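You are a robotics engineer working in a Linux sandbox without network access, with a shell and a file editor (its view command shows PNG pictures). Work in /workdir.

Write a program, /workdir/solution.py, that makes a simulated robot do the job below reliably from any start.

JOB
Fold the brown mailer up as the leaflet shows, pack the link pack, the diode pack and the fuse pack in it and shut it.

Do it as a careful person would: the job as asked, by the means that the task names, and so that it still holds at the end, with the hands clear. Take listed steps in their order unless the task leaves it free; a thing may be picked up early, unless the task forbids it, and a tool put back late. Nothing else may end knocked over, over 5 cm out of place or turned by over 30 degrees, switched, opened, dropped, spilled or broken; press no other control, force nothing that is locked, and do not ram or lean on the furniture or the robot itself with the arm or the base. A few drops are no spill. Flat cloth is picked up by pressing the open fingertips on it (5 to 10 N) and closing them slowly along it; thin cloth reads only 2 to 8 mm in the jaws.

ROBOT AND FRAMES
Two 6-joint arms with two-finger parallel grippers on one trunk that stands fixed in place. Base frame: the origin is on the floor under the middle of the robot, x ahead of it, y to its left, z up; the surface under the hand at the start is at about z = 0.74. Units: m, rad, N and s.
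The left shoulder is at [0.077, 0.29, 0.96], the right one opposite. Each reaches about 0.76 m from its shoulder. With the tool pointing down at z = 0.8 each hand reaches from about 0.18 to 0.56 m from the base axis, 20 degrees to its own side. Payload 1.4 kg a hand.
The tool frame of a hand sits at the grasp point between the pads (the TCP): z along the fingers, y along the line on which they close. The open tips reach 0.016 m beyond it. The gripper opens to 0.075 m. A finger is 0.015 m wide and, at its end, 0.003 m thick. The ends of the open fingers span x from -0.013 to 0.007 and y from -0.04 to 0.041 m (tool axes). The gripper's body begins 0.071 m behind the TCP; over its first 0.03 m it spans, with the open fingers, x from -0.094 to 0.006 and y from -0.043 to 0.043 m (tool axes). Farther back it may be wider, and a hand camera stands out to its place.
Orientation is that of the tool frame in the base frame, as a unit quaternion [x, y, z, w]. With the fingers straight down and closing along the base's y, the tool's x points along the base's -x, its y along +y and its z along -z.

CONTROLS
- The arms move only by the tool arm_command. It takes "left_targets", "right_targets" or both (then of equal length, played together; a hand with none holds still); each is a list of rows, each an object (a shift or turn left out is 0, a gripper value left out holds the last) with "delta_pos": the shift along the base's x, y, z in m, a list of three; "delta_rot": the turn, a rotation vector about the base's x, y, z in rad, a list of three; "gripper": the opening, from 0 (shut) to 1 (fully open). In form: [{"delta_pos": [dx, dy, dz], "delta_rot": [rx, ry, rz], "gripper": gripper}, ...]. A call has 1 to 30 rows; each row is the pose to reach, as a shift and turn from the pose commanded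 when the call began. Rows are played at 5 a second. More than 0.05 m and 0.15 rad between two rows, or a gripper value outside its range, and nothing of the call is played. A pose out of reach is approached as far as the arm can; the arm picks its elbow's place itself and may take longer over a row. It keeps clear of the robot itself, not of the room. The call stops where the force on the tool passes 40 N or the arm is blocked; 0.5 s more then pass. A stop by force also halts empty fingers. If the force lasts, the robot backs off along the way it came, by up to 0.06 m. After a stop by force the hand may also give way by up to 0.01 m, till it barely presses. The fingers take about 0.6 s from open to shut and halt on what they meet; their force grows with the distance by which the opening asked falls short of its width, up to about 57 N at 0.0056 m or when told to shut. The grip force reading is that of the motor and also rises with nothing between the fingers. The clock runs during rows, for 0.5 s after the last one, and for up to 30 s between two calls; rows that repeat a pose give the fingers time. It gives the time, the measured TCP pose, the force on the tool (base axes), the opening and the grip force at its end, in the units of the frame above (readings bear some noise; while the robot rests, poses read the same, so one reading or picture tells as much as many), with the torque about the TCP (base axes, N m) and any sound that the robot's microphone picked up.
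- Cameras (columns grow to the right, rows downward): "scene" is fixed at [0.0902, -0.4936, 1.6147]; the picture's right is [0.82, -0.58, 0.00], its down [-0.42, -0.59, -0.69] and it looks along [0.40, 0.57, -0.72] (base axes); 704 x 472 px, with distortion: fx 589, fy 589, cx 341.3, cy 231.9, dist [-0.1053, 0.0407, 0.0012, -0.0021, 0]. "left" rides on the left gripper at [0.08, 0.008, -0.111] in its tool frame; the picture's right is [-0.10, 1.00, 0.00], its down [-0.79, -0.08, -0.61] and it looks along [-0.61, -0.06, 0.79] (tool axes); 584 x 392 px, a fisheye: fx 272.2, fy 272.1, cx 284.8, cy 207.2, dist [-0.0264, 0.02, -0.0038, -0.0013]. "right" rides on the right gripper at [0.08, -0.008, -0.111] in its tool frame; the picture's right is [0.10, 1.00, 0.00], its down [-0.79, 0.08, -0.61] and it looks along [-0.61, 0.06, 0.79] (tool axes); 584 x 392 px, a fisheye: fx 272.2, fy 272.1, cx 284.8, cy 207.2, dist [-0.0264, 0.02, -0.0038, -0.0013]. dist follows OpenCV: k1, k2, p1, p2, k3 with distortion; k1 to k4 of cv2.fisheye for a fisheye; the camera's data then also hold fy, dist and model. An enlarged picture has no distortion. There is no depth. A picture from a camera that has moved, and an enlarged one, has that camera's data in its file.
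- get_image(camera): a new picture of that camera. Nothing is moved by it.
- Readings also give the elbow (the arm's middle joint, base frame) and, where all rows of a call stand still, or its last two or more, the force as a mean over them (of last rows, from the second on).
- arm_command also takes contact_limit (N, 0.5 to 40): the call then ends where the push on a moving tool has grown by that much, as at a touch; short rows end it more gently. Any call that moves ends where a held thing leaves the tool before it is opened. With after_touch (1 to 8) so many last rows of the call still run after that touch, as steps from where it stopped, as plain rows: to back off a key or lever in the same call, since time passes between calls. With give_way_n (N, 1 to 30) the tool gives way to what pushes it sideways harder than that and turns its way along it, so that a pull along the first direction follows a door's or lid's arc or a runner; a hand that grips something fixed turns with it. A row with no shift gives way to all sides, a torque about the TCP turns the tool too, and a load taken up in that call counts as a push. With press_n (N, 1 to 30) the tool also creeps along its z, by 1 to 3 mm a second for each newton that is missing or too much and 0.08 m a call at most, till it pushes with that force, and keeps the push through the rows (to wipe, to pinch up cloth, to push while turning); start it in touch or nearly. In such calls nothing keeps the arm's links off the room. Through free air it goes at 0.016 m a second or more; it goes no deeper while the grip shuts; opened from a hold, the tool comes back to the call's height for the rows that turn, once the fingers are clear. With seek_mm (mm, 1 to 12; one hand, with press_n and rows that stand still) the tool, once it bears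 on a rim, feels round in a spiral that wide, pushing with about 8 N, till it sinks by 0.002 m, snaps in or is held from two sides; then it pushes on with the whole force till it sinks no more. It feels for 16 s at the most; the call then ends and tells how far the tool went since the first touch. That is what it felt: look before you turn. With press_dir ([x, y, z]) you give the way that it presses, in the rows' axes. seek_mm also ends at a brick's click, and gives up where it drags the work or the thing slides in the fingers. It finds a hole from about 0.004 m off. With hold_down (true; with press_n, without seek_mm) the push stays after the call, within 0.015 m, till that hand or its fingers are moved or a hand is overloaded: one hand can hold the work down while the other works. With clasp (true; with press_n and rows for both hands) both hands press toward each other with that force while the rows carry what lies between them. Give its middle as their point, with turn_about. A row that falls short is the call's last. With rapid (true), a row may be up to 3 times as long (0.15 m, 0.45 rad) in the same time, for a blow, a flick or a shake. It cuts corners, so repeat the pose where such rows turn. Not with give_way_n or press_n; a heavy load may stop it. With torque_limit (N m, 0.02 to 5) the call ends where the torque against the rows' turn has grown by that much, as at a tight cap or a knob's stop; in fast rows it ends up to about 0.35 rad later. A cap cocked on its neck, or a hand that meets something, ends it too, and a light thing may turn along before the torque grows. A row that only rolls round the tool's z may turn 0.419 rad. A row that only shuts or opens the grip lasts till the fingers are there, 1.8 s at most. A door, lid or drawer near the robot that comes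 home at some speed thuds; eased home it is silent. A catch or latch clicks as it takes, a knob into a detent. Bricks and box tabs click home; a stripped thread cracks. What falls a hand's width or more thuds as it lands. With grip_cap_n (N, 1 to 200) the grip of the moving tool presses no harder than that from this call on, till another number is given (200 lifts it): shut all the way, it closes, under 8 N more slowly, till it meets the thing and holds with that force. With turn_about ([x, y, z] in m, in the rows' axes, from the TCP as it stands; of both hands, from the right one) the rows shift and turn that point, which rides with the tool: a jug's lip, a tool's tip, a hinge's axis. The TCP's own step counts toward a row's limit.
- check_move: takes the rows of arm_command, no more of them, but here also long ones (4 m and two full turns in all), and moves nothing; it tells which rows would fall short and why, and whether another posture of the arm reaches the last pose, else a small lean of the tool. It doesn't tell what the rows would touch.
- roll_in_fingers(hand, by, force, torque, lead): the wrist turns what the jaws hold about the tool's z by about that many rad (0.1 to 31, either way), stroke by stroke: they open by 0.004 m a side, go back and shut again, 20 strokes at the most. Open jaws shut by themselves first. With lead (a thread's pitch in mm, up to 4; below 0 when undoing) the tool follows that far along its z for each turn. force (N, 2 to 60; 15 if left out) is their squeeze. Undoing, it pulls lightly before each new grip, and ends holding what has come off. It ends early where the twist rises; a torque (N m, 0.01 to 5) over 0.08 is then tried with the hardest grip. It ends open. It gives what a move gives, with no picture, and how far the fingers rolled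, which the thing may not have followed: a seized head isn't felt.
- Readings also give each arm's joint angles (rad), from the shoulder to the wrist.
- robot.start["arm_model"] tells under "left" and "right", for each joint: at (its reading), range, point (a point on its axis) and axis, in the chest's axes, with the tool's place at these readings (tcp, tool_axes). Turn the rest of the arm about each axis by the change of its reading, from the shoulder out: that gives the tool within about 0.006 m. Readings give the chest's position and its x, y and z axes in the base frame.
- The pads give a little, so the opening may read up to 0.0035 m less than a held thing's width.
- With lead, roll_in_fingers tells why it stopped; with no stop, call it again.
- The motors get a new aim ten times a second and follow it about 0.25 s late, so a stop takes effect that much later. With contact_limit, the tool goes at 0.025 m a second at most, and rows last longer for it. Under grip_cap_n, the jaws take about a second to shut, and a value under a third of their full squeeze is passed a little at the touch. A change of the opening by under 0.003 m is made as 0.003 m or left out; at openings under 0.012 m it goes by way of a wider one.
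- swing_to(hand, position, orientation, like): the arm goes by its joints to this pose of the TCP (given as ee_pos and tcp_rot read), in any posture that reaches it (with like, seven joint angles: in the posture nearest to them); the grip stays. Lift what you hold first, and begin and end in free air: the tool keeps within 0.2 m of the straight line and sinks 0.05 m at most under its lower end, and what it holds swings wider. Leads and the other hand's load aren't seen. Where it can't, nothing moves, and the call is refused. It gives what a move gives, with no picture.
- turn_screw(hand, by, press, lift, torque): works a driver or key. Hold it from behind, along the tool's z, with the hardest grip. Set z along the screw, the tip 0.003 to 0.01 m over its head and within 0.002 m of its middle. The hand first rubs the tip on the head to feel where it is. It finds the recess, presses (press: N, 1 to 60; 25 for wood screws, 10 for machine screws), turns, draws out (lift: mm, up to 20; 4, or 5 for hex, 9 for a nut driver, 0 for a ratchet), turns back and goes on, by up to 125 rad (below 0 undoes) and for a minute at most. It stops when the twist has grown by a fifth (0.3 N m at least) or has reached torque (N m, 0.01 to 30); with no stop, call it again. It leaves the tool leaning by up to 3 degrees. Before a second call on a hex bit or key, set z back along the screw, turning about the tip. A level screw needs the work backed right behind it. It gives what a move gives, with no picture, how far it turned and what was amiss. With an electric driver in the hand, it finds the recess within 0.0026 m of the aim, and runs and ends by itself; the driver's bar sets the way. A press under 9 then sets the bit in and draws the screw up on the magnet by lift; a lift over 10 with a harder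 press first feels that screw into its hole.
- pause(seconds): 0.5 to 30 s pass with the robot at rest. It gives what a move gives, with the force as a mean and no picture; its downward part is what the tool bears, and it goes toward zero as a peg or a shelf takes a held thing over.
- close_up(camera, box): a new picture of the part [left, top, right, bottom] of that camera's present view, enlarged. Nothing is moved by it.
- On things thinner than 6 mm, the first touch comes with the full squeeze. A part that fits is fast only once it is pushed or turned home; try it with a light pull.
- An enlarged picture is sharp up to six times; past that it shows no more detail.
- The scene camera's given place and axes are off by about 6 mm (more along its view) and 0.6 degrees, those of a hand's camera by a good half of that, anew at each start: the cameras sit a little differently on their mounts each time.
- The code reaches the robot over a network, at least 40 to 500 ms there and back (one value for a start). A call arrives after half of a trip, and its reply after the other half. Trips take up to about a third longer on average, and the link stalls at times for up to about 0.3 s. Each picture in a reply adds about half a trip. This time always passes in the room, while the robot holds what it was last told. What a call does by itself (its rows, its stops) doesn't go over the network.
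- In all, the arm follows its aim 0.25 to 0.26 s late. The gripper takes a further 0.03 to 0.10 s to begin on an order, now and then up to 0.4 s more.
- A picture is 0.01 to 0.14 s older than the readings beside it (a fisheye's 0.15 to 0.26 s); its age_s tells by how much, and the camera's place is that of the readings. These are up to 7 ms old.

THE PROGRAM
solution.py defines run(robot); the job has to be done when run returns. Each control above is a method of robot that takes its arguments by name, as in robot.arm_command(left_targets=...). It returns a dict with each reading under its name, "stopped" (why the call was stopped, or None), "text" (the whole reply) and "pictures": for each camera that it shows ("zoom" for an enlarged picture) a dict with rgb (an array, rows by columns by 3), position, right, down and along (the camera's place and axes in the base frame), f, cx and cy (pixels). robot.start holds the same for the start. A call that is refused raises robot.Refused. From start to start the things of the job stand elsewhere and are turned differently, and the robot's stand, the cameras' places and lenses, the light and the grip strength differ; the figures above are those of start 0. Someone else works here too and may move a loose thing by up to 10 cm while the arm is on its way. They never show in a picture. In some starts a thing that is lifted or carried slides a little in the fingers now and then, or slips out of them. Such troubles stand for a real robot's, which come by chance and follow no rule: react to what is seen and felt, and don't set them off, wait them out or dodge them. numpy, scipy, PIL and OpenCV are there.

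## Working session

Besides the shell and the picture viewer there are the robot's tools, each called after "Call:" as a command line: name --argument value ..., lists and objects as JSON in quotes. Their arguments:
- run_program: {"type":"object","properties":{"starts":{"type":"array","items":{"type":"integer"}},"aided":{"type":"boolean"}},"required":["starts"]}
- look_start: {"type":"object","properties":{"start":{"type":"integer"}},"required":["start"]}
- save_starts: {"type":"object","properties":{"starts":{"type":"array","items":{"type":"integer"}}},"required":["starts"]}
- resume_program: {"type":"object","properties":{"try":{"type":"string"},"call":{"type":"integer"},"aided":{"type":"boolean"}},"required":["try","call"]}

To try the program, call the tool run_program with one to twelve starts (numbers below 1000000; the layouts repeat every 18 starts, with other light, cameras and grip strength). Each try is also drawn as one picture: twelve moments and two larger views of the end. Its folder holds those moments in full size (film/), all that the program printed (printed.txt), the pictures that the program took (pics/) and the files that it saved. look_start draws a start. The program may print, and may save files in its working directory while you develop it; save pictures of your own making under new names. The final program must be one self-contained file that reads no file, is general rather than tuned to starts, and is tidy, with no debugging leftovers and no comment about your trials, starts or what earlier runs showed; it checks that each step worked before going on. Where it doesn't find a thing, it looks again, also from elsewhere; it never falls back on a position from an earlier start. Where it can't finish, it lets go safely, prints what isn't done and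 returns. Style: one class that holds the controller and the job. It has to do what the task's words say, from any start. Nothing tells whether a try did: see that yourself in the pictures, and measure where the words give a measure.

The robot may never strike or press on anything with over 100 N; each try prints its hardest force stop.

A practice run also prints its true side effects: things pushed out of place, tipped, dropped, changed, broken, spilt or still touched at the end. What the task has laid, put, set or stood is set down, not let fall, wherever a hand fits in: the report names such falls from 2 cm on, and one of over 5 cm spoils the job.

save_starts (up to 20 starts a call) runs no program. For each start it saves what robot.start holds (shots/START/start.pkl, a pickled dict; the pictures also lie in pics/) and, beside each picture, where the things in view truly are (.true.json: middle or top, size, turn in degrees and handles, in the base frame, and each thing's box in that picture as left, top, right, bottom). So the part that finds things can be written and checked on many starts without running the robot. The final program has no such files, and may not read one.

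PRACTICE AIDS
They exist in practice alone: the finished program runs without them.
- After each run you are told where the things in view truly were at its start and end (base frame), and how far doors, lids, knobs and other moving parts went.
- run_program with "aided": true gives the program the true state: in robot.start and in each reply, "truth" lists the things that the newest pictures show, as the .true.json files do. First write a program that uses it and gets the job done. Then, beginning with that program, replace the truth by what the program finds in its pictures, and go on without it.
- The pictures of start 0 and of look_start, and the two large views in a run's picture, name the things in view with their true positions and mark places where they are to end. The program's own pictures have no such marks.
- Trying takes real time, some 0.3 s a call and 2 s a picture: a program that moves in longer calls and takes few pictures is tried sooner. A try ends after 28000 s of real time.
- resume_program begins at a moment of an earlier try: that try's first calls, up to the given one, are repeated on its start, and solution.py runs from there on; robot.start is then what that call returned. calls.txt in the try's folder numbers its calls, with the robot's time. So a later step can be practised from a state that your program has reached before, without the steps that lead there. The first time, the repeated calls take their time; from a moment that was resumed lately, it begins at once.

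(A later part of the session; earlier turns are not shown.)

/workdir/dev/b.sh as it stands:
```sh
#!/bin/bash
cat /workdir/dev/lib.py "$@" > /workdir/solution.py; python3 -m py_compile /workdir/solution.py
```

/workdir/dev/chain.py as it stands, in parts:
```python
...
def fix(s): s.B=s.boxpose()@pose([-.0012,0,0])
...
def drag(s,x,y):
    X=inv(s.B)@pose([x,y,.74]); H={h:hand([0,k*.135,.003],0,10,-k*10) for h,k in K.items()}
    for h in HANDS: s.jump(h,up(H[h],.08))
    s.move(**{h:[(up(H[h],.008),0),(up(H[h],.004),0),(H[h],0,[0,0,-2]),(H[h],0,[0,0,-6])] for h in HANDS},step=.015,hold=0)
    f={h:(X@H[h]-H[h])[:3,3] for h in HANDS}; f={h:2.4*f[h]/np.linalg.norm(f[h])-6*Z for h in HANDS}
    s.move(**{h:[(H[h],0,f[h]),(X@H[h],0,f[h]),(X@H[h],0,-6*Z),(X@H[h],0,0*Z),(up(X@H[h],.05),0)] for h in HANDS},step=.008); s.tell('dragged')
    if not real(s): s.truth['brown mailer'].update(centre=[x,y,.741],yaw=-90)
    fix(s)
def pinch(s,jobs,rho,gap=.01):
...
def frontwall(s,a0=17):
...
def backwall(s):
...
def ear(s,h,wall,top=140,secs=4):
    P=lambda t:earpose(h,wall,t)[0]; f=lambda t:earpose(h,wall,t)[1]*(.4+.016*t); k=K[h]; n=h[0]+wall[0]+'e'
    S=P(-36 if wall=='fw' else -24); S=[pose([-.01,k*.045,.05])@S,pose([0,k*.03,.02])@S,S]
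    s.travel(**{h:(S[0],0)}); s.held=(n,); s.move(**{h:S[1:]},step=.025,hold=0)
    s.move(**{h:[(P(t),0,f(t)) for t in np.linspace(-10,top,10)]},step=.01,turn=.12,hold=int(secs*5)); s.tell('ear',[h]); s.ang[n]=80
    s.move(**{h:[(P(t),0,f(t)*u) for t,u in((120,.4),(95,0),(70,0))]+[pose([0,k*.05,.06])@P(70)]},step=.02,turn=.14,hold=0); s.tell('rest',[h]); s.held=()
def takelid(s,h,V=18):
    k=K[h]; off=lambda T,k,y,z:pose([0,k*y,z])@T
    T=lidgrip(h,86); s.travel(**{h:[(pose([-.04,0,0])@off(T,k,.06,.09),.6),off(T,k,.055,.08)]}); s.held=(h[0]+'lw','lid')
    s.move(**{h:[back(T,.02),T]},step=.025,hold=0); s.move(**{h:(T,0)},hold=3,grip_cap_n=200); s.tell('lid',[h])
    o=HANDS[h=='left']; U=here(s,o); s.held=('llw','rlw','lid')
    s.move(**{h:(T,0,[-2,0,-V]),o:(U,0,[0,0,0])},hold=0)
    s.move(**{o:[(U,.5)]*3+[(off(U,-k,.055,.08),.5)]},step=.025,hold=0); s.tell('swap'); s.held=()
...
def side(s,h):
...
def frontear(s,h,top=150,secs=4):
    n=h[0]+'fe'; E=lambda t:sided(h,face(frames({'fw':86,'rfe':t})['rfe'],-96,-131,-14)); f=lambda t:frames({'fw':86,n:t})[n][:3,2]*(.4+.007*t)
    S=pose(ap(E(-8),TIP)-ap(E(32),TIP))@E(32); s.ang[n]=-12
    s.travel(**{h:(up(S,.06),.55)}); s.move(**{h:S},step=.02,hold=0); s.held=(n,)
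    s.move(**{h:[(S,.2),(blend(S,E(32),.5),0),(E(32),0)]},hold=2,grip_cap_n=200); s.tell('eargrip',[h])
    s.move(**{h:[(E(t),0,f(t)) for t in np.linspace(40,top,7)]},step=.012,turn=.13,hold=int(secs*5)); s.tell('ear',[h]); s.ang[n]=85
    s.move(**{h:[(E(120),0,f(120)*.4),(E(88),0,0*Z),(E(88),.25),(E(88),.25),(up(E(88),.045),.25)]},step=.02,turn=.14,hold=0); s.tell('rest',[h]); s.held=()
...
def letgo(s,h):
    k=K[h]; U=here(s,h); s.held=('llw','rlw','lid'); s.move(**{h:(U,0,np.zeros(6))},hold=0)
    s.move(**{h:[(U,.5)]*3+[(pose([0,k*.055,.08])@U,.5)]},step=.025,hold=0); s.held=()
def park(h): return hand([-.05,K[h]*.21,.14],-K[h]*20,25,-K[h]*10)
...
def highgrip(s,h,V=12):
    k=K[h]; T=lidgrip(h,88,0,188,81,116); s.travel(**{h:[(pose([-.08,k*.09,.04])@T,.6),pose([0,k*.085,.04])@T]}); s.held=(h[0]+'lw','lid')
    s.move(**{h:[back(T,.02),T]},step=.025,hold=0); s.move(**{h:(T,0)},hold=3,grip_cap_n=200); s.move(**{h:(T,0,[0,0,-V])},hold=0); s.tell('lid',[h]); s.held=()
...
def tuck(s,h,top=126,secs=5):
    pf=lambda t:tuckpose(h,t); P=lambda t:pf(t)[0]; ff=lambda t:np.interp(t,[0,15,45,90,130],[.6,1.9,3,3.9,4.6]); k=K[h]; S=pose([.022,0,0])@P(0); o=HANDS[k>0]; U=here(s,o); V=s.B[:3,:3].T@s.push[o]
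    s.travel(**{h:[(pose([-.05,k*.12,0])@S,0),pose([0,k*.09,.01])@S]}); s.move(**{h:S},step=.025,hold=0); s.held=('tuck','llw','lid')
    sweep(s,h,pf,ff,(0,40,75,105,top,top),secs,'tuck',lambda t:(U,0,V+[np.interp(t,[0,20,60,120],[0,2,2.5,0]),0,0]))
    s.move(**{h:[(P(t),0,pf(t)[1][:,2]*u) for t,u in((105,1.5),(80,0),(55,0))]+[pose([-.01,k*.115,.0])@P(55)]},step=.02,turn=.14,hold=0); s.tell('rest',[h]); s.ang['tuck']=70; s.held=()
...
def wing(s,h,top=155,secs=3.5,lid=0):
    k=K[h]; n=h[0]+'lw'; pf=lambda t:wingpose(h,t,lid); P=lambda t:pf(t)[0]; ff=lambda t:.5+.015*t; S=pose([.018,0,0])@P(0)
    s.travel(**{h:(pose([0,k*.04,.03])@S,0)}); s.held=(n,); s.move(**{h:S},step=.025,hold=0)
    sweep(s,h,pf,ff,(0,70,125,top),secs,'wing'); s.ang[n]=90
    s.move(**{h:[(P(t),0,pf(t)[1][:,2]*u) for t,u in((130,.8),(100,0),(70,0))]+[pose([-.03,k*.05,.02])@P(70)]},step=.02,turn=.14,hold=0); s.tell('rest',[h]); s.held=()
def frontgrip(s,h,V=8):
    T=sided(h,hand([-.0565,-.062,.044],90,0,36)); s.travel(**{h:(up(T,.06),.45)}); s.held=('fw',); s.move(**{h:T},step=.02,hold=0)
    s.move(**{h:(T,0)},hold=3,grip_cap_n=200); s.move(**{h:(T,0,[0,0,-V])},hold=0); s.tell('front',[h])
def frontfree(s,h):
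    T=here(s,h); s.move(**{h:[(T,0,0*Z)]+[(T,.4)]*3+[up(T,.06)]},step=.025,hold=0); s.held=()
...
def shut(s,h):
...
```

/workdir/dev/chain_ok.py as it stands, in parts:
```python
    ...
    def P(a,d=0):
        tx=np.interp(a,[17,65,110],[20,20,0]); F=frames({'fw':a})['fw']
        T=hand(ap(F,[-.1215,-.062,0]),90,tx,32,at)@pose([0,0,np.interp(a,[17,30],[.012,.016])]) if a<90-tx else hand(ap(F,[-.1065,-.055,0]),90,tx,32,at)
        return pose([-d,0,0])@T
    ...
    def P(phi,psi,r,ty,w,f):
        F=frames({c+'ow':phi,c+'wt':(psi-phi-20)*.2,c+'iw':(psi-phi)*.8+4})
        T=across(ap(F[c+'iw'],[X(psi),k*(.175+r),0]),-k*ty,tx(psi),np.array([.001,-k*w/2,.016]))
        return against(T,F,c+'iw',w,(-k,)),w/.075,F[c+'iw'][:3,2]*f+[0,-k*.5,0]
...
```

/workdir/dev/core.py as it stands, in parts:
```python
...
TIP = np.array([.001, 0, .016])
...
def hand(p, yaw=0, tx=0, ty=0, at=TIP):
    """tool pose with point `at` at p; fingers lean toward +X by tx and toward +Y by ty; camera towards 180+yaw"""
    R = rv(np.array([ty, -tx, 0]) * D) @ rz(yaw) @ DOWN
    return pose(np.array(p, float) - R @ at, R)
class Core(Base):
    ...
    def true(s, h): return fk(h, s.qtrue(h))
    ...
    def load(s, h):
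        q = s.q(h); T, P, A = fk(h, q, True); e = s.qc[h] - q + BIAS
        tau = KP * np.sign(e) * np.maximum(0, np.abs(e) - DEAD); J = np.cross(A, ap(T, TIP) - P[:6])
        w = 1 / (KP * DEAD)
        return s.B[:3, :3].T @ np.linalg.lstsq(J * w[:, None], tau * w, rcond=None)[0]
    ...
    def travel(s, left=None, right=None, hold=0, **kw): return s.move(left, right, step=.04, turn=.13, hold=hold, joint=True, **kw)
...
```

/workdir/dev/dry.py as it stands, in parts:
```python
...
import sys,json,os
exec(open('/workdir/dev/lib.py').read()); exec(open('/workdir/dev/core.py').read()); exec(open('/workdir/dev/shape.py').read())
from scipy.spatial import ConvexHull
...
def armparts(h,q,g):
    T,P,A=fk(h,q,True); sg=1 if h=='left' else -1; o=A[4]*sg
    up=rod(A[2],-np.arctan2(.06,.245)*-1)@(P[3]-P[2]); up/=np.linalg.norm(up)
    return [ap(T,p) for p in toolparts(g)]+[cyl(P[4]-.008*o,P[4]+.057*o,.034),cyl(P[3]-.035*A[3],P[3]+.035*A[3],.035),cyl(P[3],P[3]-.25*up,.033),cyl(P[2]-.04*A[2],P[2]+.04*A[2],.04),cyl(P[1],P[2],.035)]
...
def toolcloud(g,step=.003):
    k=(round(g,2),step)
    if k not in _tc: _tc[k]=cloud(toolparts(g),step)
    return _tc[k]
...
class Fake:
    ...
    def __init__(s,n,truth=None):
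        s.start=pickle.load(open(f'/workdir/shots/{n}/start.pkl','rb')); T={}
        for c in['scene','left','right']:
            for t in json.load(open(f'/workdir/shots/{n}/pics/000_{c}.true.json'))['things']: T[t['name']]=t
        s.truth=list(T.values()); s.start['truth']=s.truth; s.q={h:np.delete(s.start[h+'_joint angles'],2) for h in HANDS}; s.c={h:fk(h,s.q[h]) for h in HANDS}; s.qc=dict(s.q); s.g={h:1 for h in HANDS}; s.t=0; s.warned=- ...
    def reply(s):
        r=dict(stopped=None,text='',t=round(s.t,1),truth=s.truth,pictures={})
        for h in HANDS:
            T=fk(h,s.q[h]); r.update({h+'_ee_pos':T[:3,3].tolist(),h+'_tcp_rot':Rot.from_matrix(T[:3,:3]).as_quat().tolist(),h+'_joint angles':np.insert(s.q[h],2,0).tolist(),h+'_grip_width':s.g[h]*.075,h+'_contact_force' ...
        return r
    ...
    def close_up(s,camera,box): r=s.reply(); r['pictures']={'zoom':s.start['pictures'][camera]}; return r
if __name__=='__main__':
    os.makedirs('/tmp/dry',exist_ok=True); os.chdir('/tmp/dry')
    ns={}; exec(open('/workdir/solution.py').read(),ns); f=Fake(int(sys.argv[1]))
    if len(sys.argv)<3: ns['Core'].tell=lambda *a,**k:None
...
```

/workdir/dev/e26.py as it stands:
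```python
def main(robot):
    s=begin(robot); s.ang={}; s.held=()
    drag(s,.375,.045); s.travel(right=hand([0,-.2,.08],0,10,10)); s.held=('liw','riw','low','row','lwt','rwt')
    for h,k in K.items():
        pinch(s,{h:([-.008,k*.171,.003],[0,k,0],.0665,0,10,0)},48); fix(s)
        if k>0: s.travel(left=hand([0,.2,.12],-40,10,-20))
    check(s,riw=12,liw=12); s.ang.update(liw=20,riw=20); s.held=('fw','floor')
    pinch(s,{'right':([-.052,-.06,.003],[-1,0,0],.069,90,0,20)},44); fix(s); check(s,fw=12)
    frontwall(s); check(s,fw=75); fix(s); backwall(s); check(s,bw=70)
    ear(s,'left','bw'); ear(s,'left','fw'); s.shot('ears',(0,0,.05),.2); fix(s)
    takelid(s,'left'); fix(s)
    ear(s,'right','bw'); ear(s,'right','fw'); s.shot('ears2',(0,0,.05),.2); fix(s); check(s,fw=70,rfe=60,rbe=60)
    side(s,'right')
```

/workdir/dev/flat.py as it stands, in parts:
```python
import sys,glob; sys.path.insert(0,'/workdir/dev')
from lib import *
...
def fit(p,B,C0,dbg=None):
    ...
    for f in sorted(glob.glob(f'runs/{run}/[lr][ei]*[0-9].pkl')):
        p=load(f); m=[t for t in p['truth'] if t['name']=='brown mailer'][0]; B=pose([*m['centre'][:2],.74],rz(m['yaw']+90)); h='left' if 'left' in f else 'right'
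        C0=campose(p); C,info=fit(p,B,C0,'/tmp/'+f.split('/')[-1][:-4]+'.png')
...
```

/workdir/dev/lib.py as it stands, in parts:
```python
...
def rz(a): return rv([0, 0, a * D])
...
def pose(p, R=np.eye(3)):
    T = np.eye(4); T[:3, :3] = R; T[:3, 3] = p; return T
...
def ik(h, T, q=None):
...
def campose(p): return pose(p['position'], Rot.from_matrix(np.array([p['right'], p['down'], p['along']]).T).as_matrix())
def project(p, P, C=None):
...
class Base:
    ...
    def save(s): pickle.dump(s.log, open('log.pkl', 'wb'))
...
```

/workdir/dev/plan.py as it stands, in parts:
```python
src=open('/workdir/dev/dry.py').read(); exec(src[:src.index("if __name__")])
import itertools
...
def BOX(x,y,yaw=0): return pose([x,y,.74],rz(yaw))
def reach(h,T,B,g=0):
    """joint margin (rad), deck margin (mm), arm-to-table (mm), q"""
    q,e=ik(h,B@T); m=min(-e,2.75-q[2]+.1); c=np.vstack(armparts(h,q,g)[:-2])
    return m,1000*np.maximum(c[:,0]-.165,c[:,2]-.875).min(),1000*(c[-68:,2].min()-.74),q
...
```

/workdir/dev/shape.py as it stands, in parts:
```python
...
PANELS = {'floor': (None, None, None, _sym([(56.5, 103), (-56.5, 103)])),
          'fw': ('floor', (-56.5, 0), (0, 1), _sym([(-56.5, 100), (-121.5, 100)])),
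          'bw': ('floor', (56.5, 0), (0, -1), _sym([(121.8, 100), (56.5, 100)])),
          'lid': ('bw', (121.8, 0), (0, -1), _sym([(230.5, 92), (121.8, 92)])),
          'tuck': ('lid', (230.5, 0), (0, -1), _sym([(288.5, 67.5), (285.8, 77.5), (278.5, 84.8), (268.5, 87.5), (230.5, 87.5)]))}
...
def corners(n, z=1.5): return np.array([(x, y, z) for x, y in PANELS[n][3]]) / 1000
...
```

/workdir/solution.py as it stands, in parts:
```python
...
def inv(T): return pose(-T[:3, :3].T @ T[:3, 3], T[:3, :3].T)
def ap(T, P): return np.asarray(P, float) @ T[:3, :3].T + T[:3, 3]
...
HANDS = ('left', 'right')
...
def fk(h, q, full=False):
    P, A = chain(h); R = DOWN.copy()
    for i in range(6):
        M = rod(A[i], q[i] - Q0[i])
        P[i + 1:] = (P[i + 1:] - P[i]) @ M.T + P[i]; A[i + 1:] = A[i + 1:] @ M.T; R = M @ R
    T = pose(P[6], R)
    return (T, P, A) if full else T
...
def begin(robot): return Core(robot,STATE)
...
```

View /workdir/pics/m1.png

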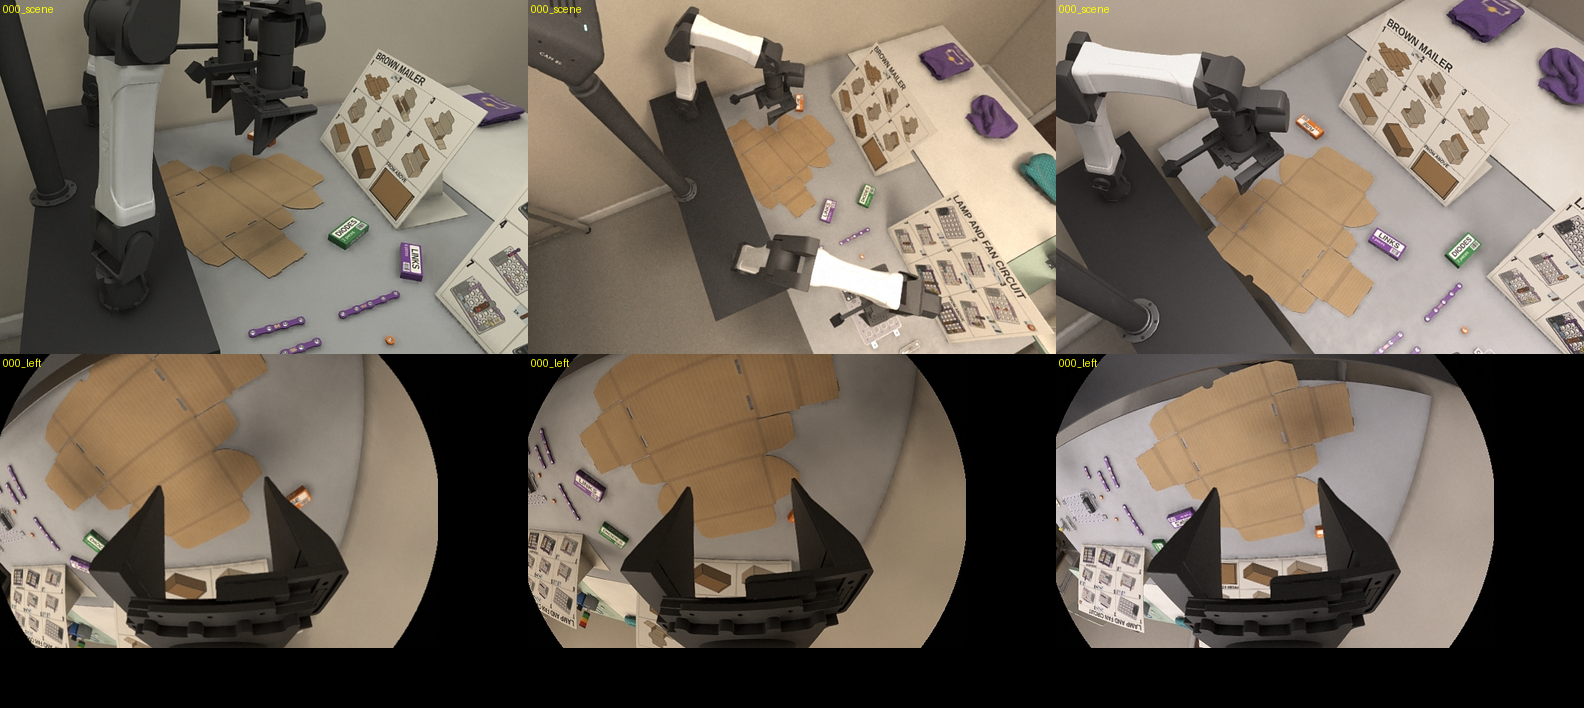

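View /workdir/pics/lay.png

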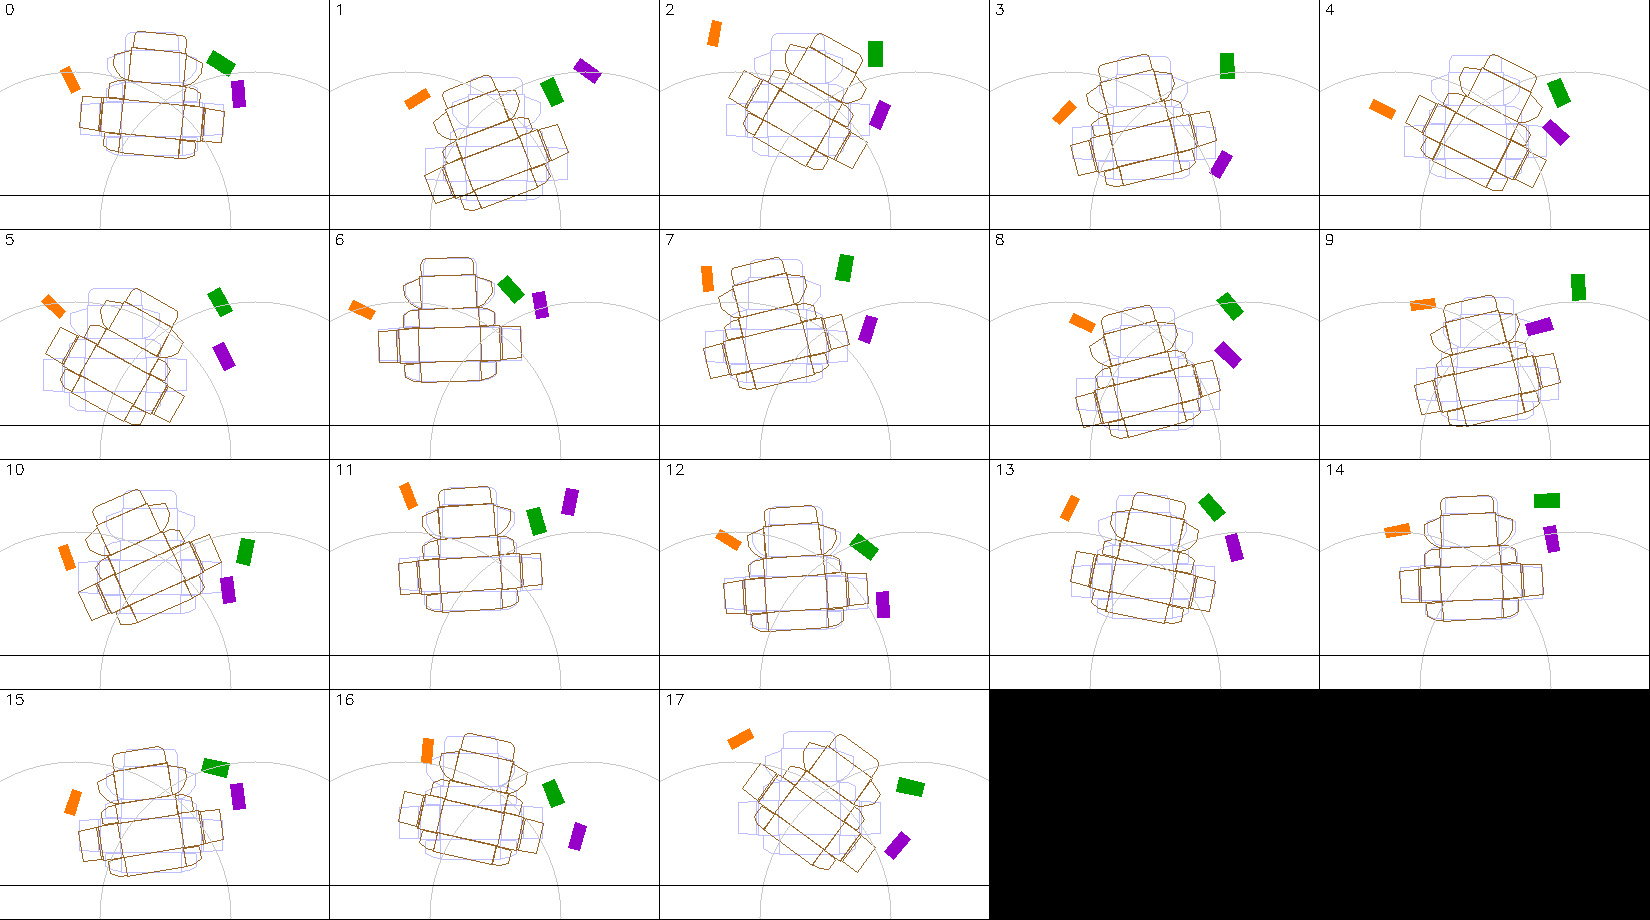

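```bash
cd /workdir; cat > dev/top.py <<'E'
import sys,json; sys.path.insert(0,'/workdir/dev')
from flat import *
exec(open('/workdir/dev/shape.py').read())
def layout(n):
    T={}
    for c in['scene','left','right']:
        for t in json.load(open(f'/workdir/shots/{n}/pics/000_{c}.true.json'))['things']: T[t['name']]=t
    return T
tiles=[]
for n in map(int,sys.argv[1:]):
    s=pickle.load(open(f'shots/{n}/start.pkl','rb')); m=layout(n)['brown mailer']; B=pose([*m['centre'][:2],.74],rz(m['yaw']+90))@pose([-.0025,0,0])
    k=500; xs=np.arange(.95,.05,-1/k); ys=np.arange(.62,-.45,-1/k); P=np.stack([*np.meshgrid(xs,ys,indexing='ij'),np.full((len(xs),len(ys)),.74)],-1)
    out=np.zeros(P.shape,np.uint8)
    for c in['scene','left']:
        p=s['pictures'][c]; C=campose(p)
        if c=='left': C,_=fit(p,B,C)
        uv=project(p,P,C).astype(np.float32); im=cv2.remap(p['rgb'],uv[...,0],uv[...,1],cv2.INTER_LINEAR)
        ok=im.mean(2)>75; out[ok]=im[ok]
    for x in np.arange(.1,.95,.1): out[int(round((.95-x)*k)),::4]=(255,0,0); cv2.putText(out,f'{x:.1f}',(2,int((.95-x)*k)),0,.35,(255,255,0))
    for y in np.arange(-.4,.62,.1): out[::4,int(round((.62-y)*k))]=(255,0,0); cv2.putText(out,f'{y:.1f}',(int((.62-y)*k),445),0,.35,(255,255,0))
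    cv2.putText(out,f"{n}: {m['centre'][:2]} {m['yaw']+90}",(30,14),0,.5,(0,255,255)); tiles.append(out)
Image.fromarray(np.vstack([np.hstack(tiles[i:i+3]) for i in range(0,len(tiles),3)])).save('pics/m1.png')
E
python3 dev/top.py 1 8 9 15 3 5 4 12 17
```

```text
(no output)
```

View /workdir/pics/m1.png

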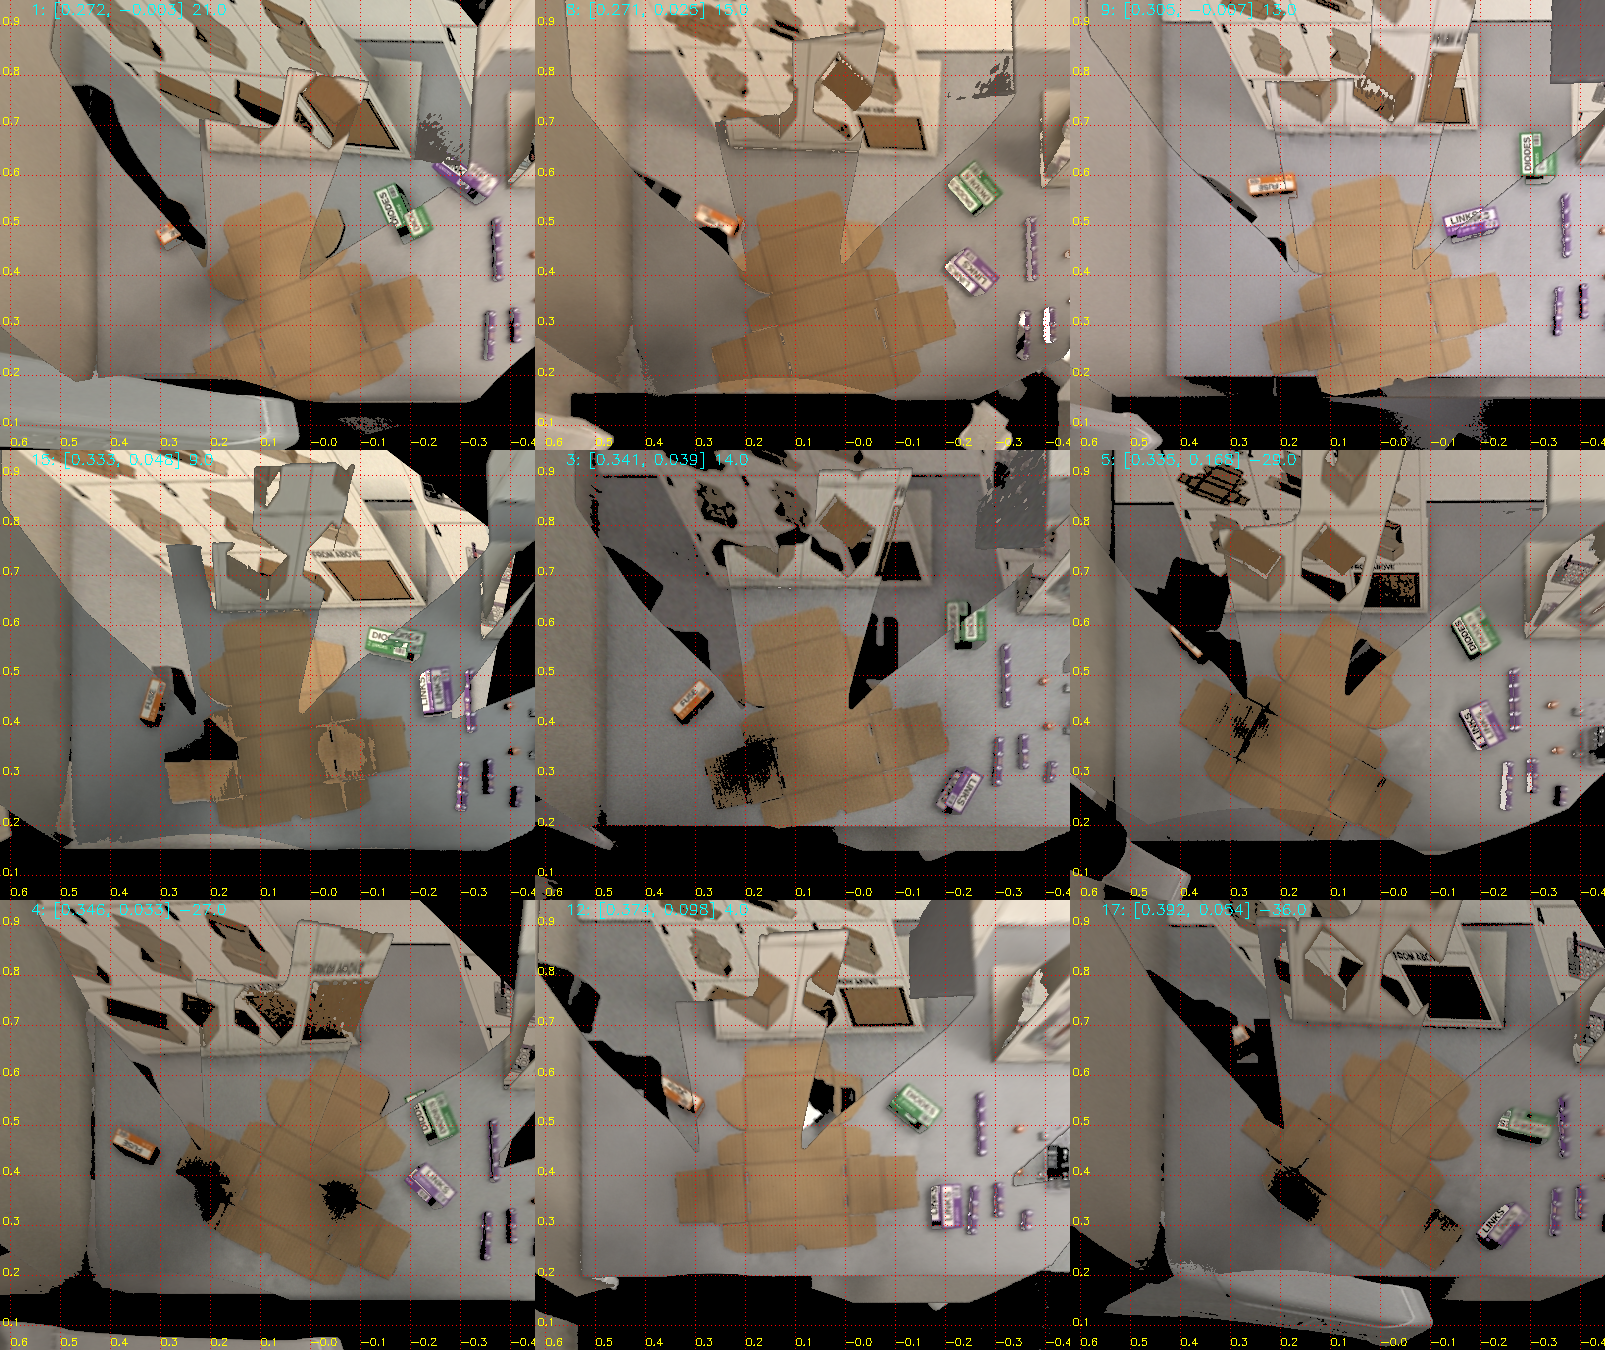

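```bash
cd /workdir
dev/b.sh dev/core.py dev/shape.py dev/cal_0.py dev/chain.py dev/e26.py; cat > /tmp/all.py <<'E'
def main(robot):
    s=begin(robot); s.ang={}; s.held=(); s.off={h:np.zeros(6) for h in HANDS}
    drag(s,.36,.045); s.travel(right=hand([0,-.2,.08],0,10,10)); s.held=('liw','riw','low','row','lwt','rwt')
    for h,k in K.items():
        pinch(s,{h:([-.008,k*.171,.003],[0,k,0],.0665,0,10,0)},48); fix(s)
        if k>0: s.travel(left=hand([0,.2,.12],-40,10,-20))
    s.ang.update(liw=20,riw=20); s.held=('fw','floor')
    pinch(s,{'right':([-.052,-.06,.003],[-1,0,0],.069,90,0,20)},44); fix(s)
    frontwall(s); fix(s); backwall(s)
    ear(s,'left','bw',135,3); frontear(s,'left'); takelid(s,'left'); ear(s,'right','bw',135,3); frontear(s,'right'); side(s,'right')
    takelid(s,'right'); side(s,'left'); s.travel(left=park('left')); letgo(s,'right'); s.travel(right=park('right')); s.ang.update(bw=88,rlw=3)
    highgrip(s,'left'); tuck(s,'right'); wing(s,'right')
    frontgrip(s,'right'); letgo(s,'left'); wing(s,'left',lid=8)
    frontfree(s,'right'); s.travel(right=park('right')); shut(s,'left')
E
dev/b.sh dev/core.py dev/shape.py dev/cal_0.py dev/chain.py /tmp/all.py; cat > /tmp/jq.py <<'E'
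src=open('/workdir/dev/dry.py').read(); exec(src[:src.index("if __name__")])
os.chdir('/tmp/dry'); Q={h:[] for h in HANDS}; FP=[]
def watch(s,c,aims):
    for h in aims:
        Q[h].append(aims[h][-1][0])
        for q,g in aims[h]:
            C=ap(inv(c.B)@fk(h,q),toolcloud(g,.006)); FP.append(C[C[:,2]<.024])
Fake.watch=watch; Fake.check=lambda s:None
ns={}; exec(open('/workdir/solution.py').read(),ns); f=Fake(0); ns['Core'].tell=lambda *a,**k:None; ns['print']=lambda *a,**k:None
ns['run'](f); print(f.t); pickle.dump((Q,FP),open('/tmp/jobq.pkl','wb'))
im=np.full((700,900,3),255,np.uint8); px=lambda P:np.round(np.c_[450-P[:,1]*1000,400-P[:,0]*1000]).astype(np.int32)
for C in FP[60:]:
    for u in px(C): im[u[1],u[0]]=(255,0,0)
for p in PANELS: cv2.polylines(im,[px(corners(p))],True,(0,0,0),1)
for y in range(0,900,50): im[::5,y]=(0,0,255)
for y in range(0,700,50): im[y,::5]=(0,0,255)
Image.fromarray(im).save('/workdir/pics/m1.png')
E
time python3 /tmp/jq.py
```

```text
  !! deck right 2 t=232.0
  !! deck right 0 t=234.2
  !! deck left 2 t=271.4
  !! deck left -5 t=274.4
413.99999999999125
real	0m5.152s
user	0m4.798s
sys	0m0.181s
```

View /workdir/pics/m1.png

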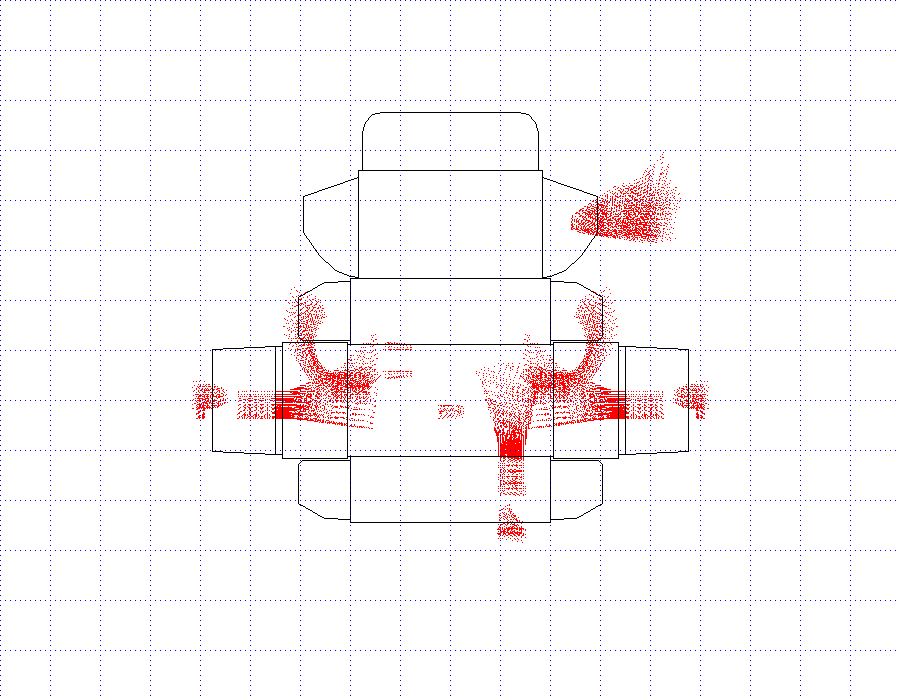

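```bash
cd /workdir; cat > dev/design.py <<'E'
exec(open('/workdir/dev/plan.py').read())
Q,_=pickle.load(open('/tmp/jobq.pkl','rb'))
st=pickle.load(open('/workdir/shots/0/start.pkl','rb'))
M={h:inv(pose(st[h+'_ee_pos'],Rot.from_quat(st[h+'_tcp_rot']).as_matrix()))@campose(st['pictures'][h]) for h in HANDS}
lensp=st['pictures']['left']; B=BOX(.37,.06)
import sys; sys.path.insert(0,'/workdir/dev'); import flat
W=ap(B,flat.SP); NN=flat.SN; TT=np.cross([0,0,1],NN)
def info(h,T):
    """information on [joints6, mount6, box3] from one view"""
    q,e=ik(h,T); F,P,A=fk(h,q,True); C=F@M[h]; uv=project(lensp,W,C); ray=W-C[:3,3]; d=np.linalg.norm(ray,axis=1)
    ok=(uv[:,0]>10)&(uv[:,0]<574)&(uv[:,1]>10)&(uv[:,1]<340)&(np.hypot(uv[:,0]-285,uv[:,1]-207)<290)&~((uv[:,1]>175)&(np.abs(uv[:,0]-292)<(uv[:,1]-165)*.75))&(ray@C[:3,2]>0)
    o=np.cross(ray,TT); o/=np.linalg.norm(o,axis=1)[:,None]; k=272/d
    turn=lambda a,c:np.cross(W-c,o)@a
    Jq=np.array([turn(A[j],P[j]) for j in range(6)]).T; Jm=np.c_[o@C[:3,:3],np.array([turn(C[:3,j],C[:3,3]) for j in range(3)]).T]; Jb=-np.c_[o[:,:2],turn([0,0,1],B[:3,3])]
    J=(np.c_[Jq,Jm,Jb,Jq]*k[:,None])[ok]/1.5; H=J.T@J; H[15:,15:]+=np.eye(6)/.0015**2
    return H[:15,:15]-H[:15,15:]@np.linalg.solve(H[15:,15:],H[15:,:15])
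def tipJ(h):
    out=[]
    for q in Q[h]:
        F,P,A=fk(h,q,True); t=ap(F,TIP); out.append(np.c_[np.cross(A,t-P[:6]).T,np.zeros((3,6)),-np.array([[1,0,0],[0,1,0],np.cross([0,0,1],t-B[:3,3])]).T])
    return np.array(out)
def prior(h,fing):
    H=np.diag(1/np.r_[[.03]*6,[.003]*3,[.006]*3,.05,.05,.2]**2)
    if fing:
        C=M[h]
        for t in([.001,.038,.016],[.001,-.038,.016]):
            ray=t-C[:3,3]; u=np.cross(ray,[0,1,0]); v=np.cross(ray,u)
            for o in(u,v):
                o=o/np.linalg.norm(o); j=np.r_[np.zeros(6),o@C[:3,:3],np.cross(ray,o)@C[:3,:3],0,0,0]/.0004; H+=np.outer(j,j)
    return H
def cost(H,TJ): S=np.linalg.inv(H); return 1000*np.sqrt(np.einsum('nij,jk,nik->n',TJ,S,TJ).mean())
def cands(h,n,rng):
    k=K[h]; out=[]
    while len(out)<n:
        a=(round(rng.uniform(.26,.5),2),round(.045+k*rng.uniform(.04,.2),2),round(.74+rng.uniform(.06,.16),2),int(rng.integers(-20,21))*5,int(rng.integers(-6,9))*5,-k*int(rng.integers(-2,10))*5)
        T=hand(a[:3],*a[3:]); m,dk,tb,q=reach(h,T,np.eye(4))
        c=np.vstack(armparts(h,q,0)[:-2])
        if m>.15 and dk>25 and tb>50 and c[:,1].max()<.385 and (k*(c[:,1]-.045)).min()>.025 and c[:,0].max()<.57: out.append((a,info(h,T),q))
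    return out
if __name__=='__main__':
  for h in HANDS:
    TJ=tipJ(h); Cn=cands(h,500,np.random.default_rng(0))
    for fing in(0,1):
        sel=[]
        for n in range(8):
            H=prior(h,fing)+sum(c[1] for c in sel); sel.append(min(Cn,key=lambda c:cost(H+c[1],TJ)))
            for it in range(2):
                for i in range(len(sel)):
                    H=prior(h,fing)+sum(c[1] for j,c in enumerate(sel) if j!=i); sel[i]=min(Cn,key=lambda c:cost(H+c[1],TJ))
            print(h,fing,n+1,round(cost(prior(h,fing)+sum(c[1] for c in sel),TJ),2),[c[0] for c in sel] if n==5 else '')
E
time python3 dev/design.py
```

```text
left 0 1 6.21 
left 0 2 2.73 
left 0 3 1.23 
left 0 4 1.0 
left 0 5 0.88 
left 0 6 0.81 [(0.41, 0.18, 0.81, -100, 35, -25), (0.37, 0.22, 0.83, 60, 40, 10), (0.34, 0.1, 0.84, 20, -25, -30), (0.42, 0.21, 0.83, -100, -10, -40), (0.26, 0.2, 0.9, 5, 30, -5), (0.41, 0.22, 0.81, 90, -15, 10)]
left 0 7 0.75 
left 0 8 0.71 
left 1 1 3.69 
left 1 2 1.46 
left 1 3 1.03 
left 1 4 0.88 
left 1 5 0.8 
left 1 6 0.74 [(0.42, 0.21, 0.83, -100, -10, -40), (0.37, 0.22, 0.83, 60, 40, 10), (0.29, 0.17, 0.82, -80, 30, -10), (0.42, 0.2, 0.81, 80, -10, -35), (0.26, 0.2, 0.9, 5, 30, -5), (0.42, 0.21, 0.83, -100, -10, -40)]
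left 1 7 0.69 
left 1 8 0.65 
right 0 1 6.28 
right 0 2 2.81 
right 0 3 1.33 
right 0 4 1.03 
right 0 5 0.9 
right 0 6 0.83 [(0.39, -0.1, 0.82, -35, -10, -10), (0.3, -0.12, 0.87, 100, 25, 15), (0.34, -0.01, 0.8, 100, -25, 45), (0.39, -0.09, 0.81, -70, 40, 25), (0.32, -0.14, 0.8, -35, -30, 45), (0.4, -0.14, 0.8, 100, 40, 10)]
right 0 7 0.76 
right 0 8 0.71 
right 1 1 3.76 
right 1 2 1.52 
right 1 3 1.15 
right 1 4 0.93 
right 1 5 0.83 
right 1 6 0.76 [(0.48, -0.02, 0.8, 95, 20, 45), (0.31, -0.14, 0.9, 35, 40, -10), (0.32, -0.14, 0.8, -35, -30, 45), (0.38, -0.03, 0.82, -60, 40, 35), (0.32, -0.12, 0.81, 100, -25, 15), (0.39, -0.1, 0.82, -35, -10, -10)]
right 1 7 0.71 
right 1 8 0.66 
real	0m18.822s
user	0m18.897s
sys	0m0.080s
```

```bash
cd /workdir; ls runs | tail -14 | tr '\n' ' '; for r in 043 046; do echo "== $r"; sed 's/ F=\[[^]]*\]//g; s/ e=\[[^]]*\]//g' runs/${r}_start0/printed.txt | cut -c1-200 | head -62; done
```

```text
039_start0 040_start0 041_start0 042_start0 043_start0 044_start0 045_start0 046_start0 047_start0 048_start0 049_start0 050_start0 051_start0 052_start0 == 043
#73 250 r tip=[-4.8 -91.1 27.8] w=25.9,6.1 box=[-1 1],-1,t0 fw=86 rfe=90 bw=82 row=90 lid=7 rwt=26 riw=130 rbe=90 rlw=6
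['right_contact_force: [-2.6, -5.6, 1.7]']
#74 sq8 r tip=[-5. -93.7 27. ] w=19.8,4.0 box=[-1 1],-1,t0 fw=86 rfe=90 bw=82 row=90 lid=7 rwt=40 riw=126 rbe=90 rlw=6
['right_contact_force: [-2.5, -3.8, 2.1]']
#75 p14 r tip=[-15.1 -95.6 5.3] w=16.6,4.8 box=[-1 1],-1,t0 fw=86 rfe=90 bw=82 row=90 lid=7 rwt=49 riw=123 rbe=90 rlw=6
['right_contact_force: [2.6, 2.6, 8.6]']
#76 sq14 r tip=[-17.4 -104.2 15.7] w=9.3,9.0 box=[-9 -3],0,t3 fw=86 rfe=90 bw=82 row=90 llw=-1 lid=8 rwt=58 riw=121 rbe=90 rlw=6
['right_contact_force: [0.5, -0.5, -7.1]']
STOPPED SHORT ["row 6 (row 6: the arm would meet the robot's body; short by 0.
#77 STOP l tip=[56.5 81.4 101.2] w=2.2,57.3 r tip=[-23.8 -106.7 2.4] w=9.3,10.2 box=[-8 -4],0,t0 fw=86 rfe=90 bw=82 row=90 llw=-1 lid=4 rwt=60 riw=119 rbe=90 rlw=6
== 046
#54 straight l tip=[54.1 85.3 100.7] w=2.2,57.3 box=[1 0],0,t0 lfe=-13 low=1 lwt=1 lbe=1 bw=88 lid=2 riw=20 rlw=6
#58 ear r tip=[31.3 -70.8 19.9] w=0.0,43.7 box=[-1 1],-1,t0 fw=87 rfe=-13 lbe=1 bw=88 llw=1 lid=2 rwt=-1 riw=20 rbe=153 rlw=6
#59 rest r tip=[29.1 -171.2 81.5] w=0.0,43.3 box=[-1 1],-1,t0 rfe=-13 lbe=1 bw=88 llw=1 lid=2 rwt=-1 riw=20 rbe=87 rlw=6
#62 eargrip r tip=[-47.2 -128.4 38.7] w=1.9,57.4 box=[-3 0],0,t0 fw=86 rfe=32 lbe=1 bw=87 llw=1 lid=3 rwt=-1 riw=20 rbe=87 rlw=6
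#64 ear r tip=[-48.8 -68.4 38.8] w=1.9,57.0 box=[-3 0],0,t0 fw=86 rfe=150 bw=87 llw=1 lid=3 rwt=-1 rbe=87 rlw=6
#65 rest r tip=[-25.3 -97.7 91.1] w=18.9,0.0 box=[-3 1],0,t0 fw=86 rfe=87 bw=87 llw=1 lid=3 rwt=-1 rbe=87 rlw=6
#68 106 r tip=[11.6 -140.3 101.7] w=19.8,0.0 box=[1 -1],0,t0 rfe=87 bw=87 row=59 lid=3 rwt=10 riw=40 rbe=87 rlw=6
#69 152 r tip=[15.7 -95.3 81.8] w=74.9,0.2 box=[1 -1],0,t0 rfe=90 bw=87 row=90 lid=3 rwt=14 riw=51 rbe=90 rlw=6
#70 230 r tip=[18.2 -89.7 31.9] w=33.9,1.2 box=[1 0],0,t0 fw=86 rfe=90 bw=87 row=90 lid=3 rwt=11 riw=136 rbe=90 rlw=6
STOPPED stopped in row 9 (right hand): the held thing left the tool; the comma
#72 p12 r tip=[19.4 -98.9 16.8] w=12.2,1.6 box=[1 0],0,t0 fw=86 rfe=90 bw=87 row=90 lid=3 rwt=69 riw=108 rbe=90 rlw=6
#73 p17 r tip=[19.3 -100.7 13.7] w=9.3,7.0 box=[1 0],0,t0 fw=88 rfe=90 bw=88 row=90 lid=2 rwt=80 riw=100 rbe=90 rlw=6
heard: click, click [-7.0, -2.5, 27.7]
#74 free r tip=[19.2 -97. 101. ] w=26.2,0.1 box=[1 0],0,t0 rfe=90 bw=88 row=90 lid=2 rwt=81 riw=98 rbe=90 rlw=6
#78 lid r tip=[61.8 -84. 102.4] w=2.6,57.6 box=[2 -2],2,t0 rfe=90 bw=88 row=90 llw=-3 lid=-1 rwt=81 riw=98 rbe=90 rlw=4
#80 swap l tip=[63.2 142.2 184.6] w=37.4,0.1 r tip=[58.4 -85.5 96.3] w=2.2,57.4 box=[2 -2],2,t0 rfe=90 bw=88 row=90 llw=-1 lid=-2 rwt=81 riw=98 rbe=90 rlw=5
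#81 straight r tip=[49. -85.4 97.4] w=2.2,56.9 box=[1 1],0,t0 rfe=90 bw=91 row=90 llw=-1 lid=-1 rwt=81 riw=99 rbe=90 rlw=4
#85 ear l tip=[26.2 75.7 13.8] w=0.0,40.0 box=[0 -1],0,t0 lfe=-13 lwt=1 lbe=134 bw=91 row=90 lid=-1 rwt=80 riw=99 rbe=90 rlw=4
#86 rest l tip=[26.5 174.5 79. ] w=0.0,40.1 box=[0 0],0,t0 lwt=1 liw=21 lbe=76 row=90 llw=-1 lid=-1 rwt=80 riw=99 rbe=90 rlw=4
#89 eargrip l tip=[-46.6 129.2 35.4] w=1.9,56.9 box=[-3 1],0,t0 lfe=31 lwt=1 liw=21 lbe=76 row=90 lid=-1 rwt=80 riw=99 rbe=90 rlw=4
#91 ear l tip=[-47. 71.6 36.6] w=1.9,57.0 box=[-3 1],0,t0 lfe=148 fw=86 lwt=1 lbe=76 row=90 lid=-1 rwt=80 riw=99 rbe=90 rlw=4
#92 rest l tip=[-23.6 102.9 88.2] w=18.9,0.0 box=[-3 1],0,t0 lfe=86 rfe=90 lbe=76 row=90 llw=-1 lid=-1 rwt=80 riw=99 rbe=90 rlw=4
#96 106 l tip=[9.9 141.8 100.1] w=19.8,0.0 box=[1 0],0,t0 low=52 lwt=12 liw=48 lbe=85 row=90 llw=-1 lid=3 rwt=80 riw=99 rbe=90 rlw=4
#97 152 l tip=[13.1 97.1 76. ] w=74.9,0.4 box=[1 0],0,t0 lfe=88 low=80 lwt=13 liw=68 lbe=88 llw=-1 lid=2 rwt=80 riw=99 rbe=90 rlw=3
#98 230 l tip=[14.2 84.3 30.3] w=44.8,1.4 box=[1 0],0,t0 lfe=89 low=88 lwt=9 liw=128 lbe=89 row=90 lid=2 rwt=80 riw=99 rbe=90 rlw=3
STOPPED stopped in row 8 (left hand): the held thing left the tool; the comman
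#100 p12 l tip=[17.5 95.9 14.5] w=16.6,7.6 box=[1 0],0,t0 lfe=90 low=90 lwt=73 liw=100 lbe=90 row=90 lid=1 rwt=80 riw=99 rbe=90 rlw=3
#101 p17 l tip=[15.2 95.8 11. ] w=16.6,8.0 box=[1 0],0,t0 lfe=90 low=90 lwt=73 liw=100 lbe=90 row=90 lid=1 rwt=80 riw=99 rbe=90 rlw=3
 [-8.1, 4.1, 32.2]
#102 p22 l tip=[14.2 96.8 9.4] w=16.6,7.5 box=[1 0],-1,t0 lfe=90 low=90 lwt=73 liw=100 lbe=90 row=90 lid=1 rwt=80 riw=99 rbe=90 rlw=3
 [-7.0, 3.6, 35.3]
#103 free l tip=[21.6 94.7 103.6] w=26.6,0.0 box=[0 0],0,t0 lfe=86 low=50 lwt=41 liw=72 lbe=86 llw=-1 rwt=80 riw=99 rbe=90 rlw=3
CHECK FAILED {'low': 80, 'lwt': 60}
```

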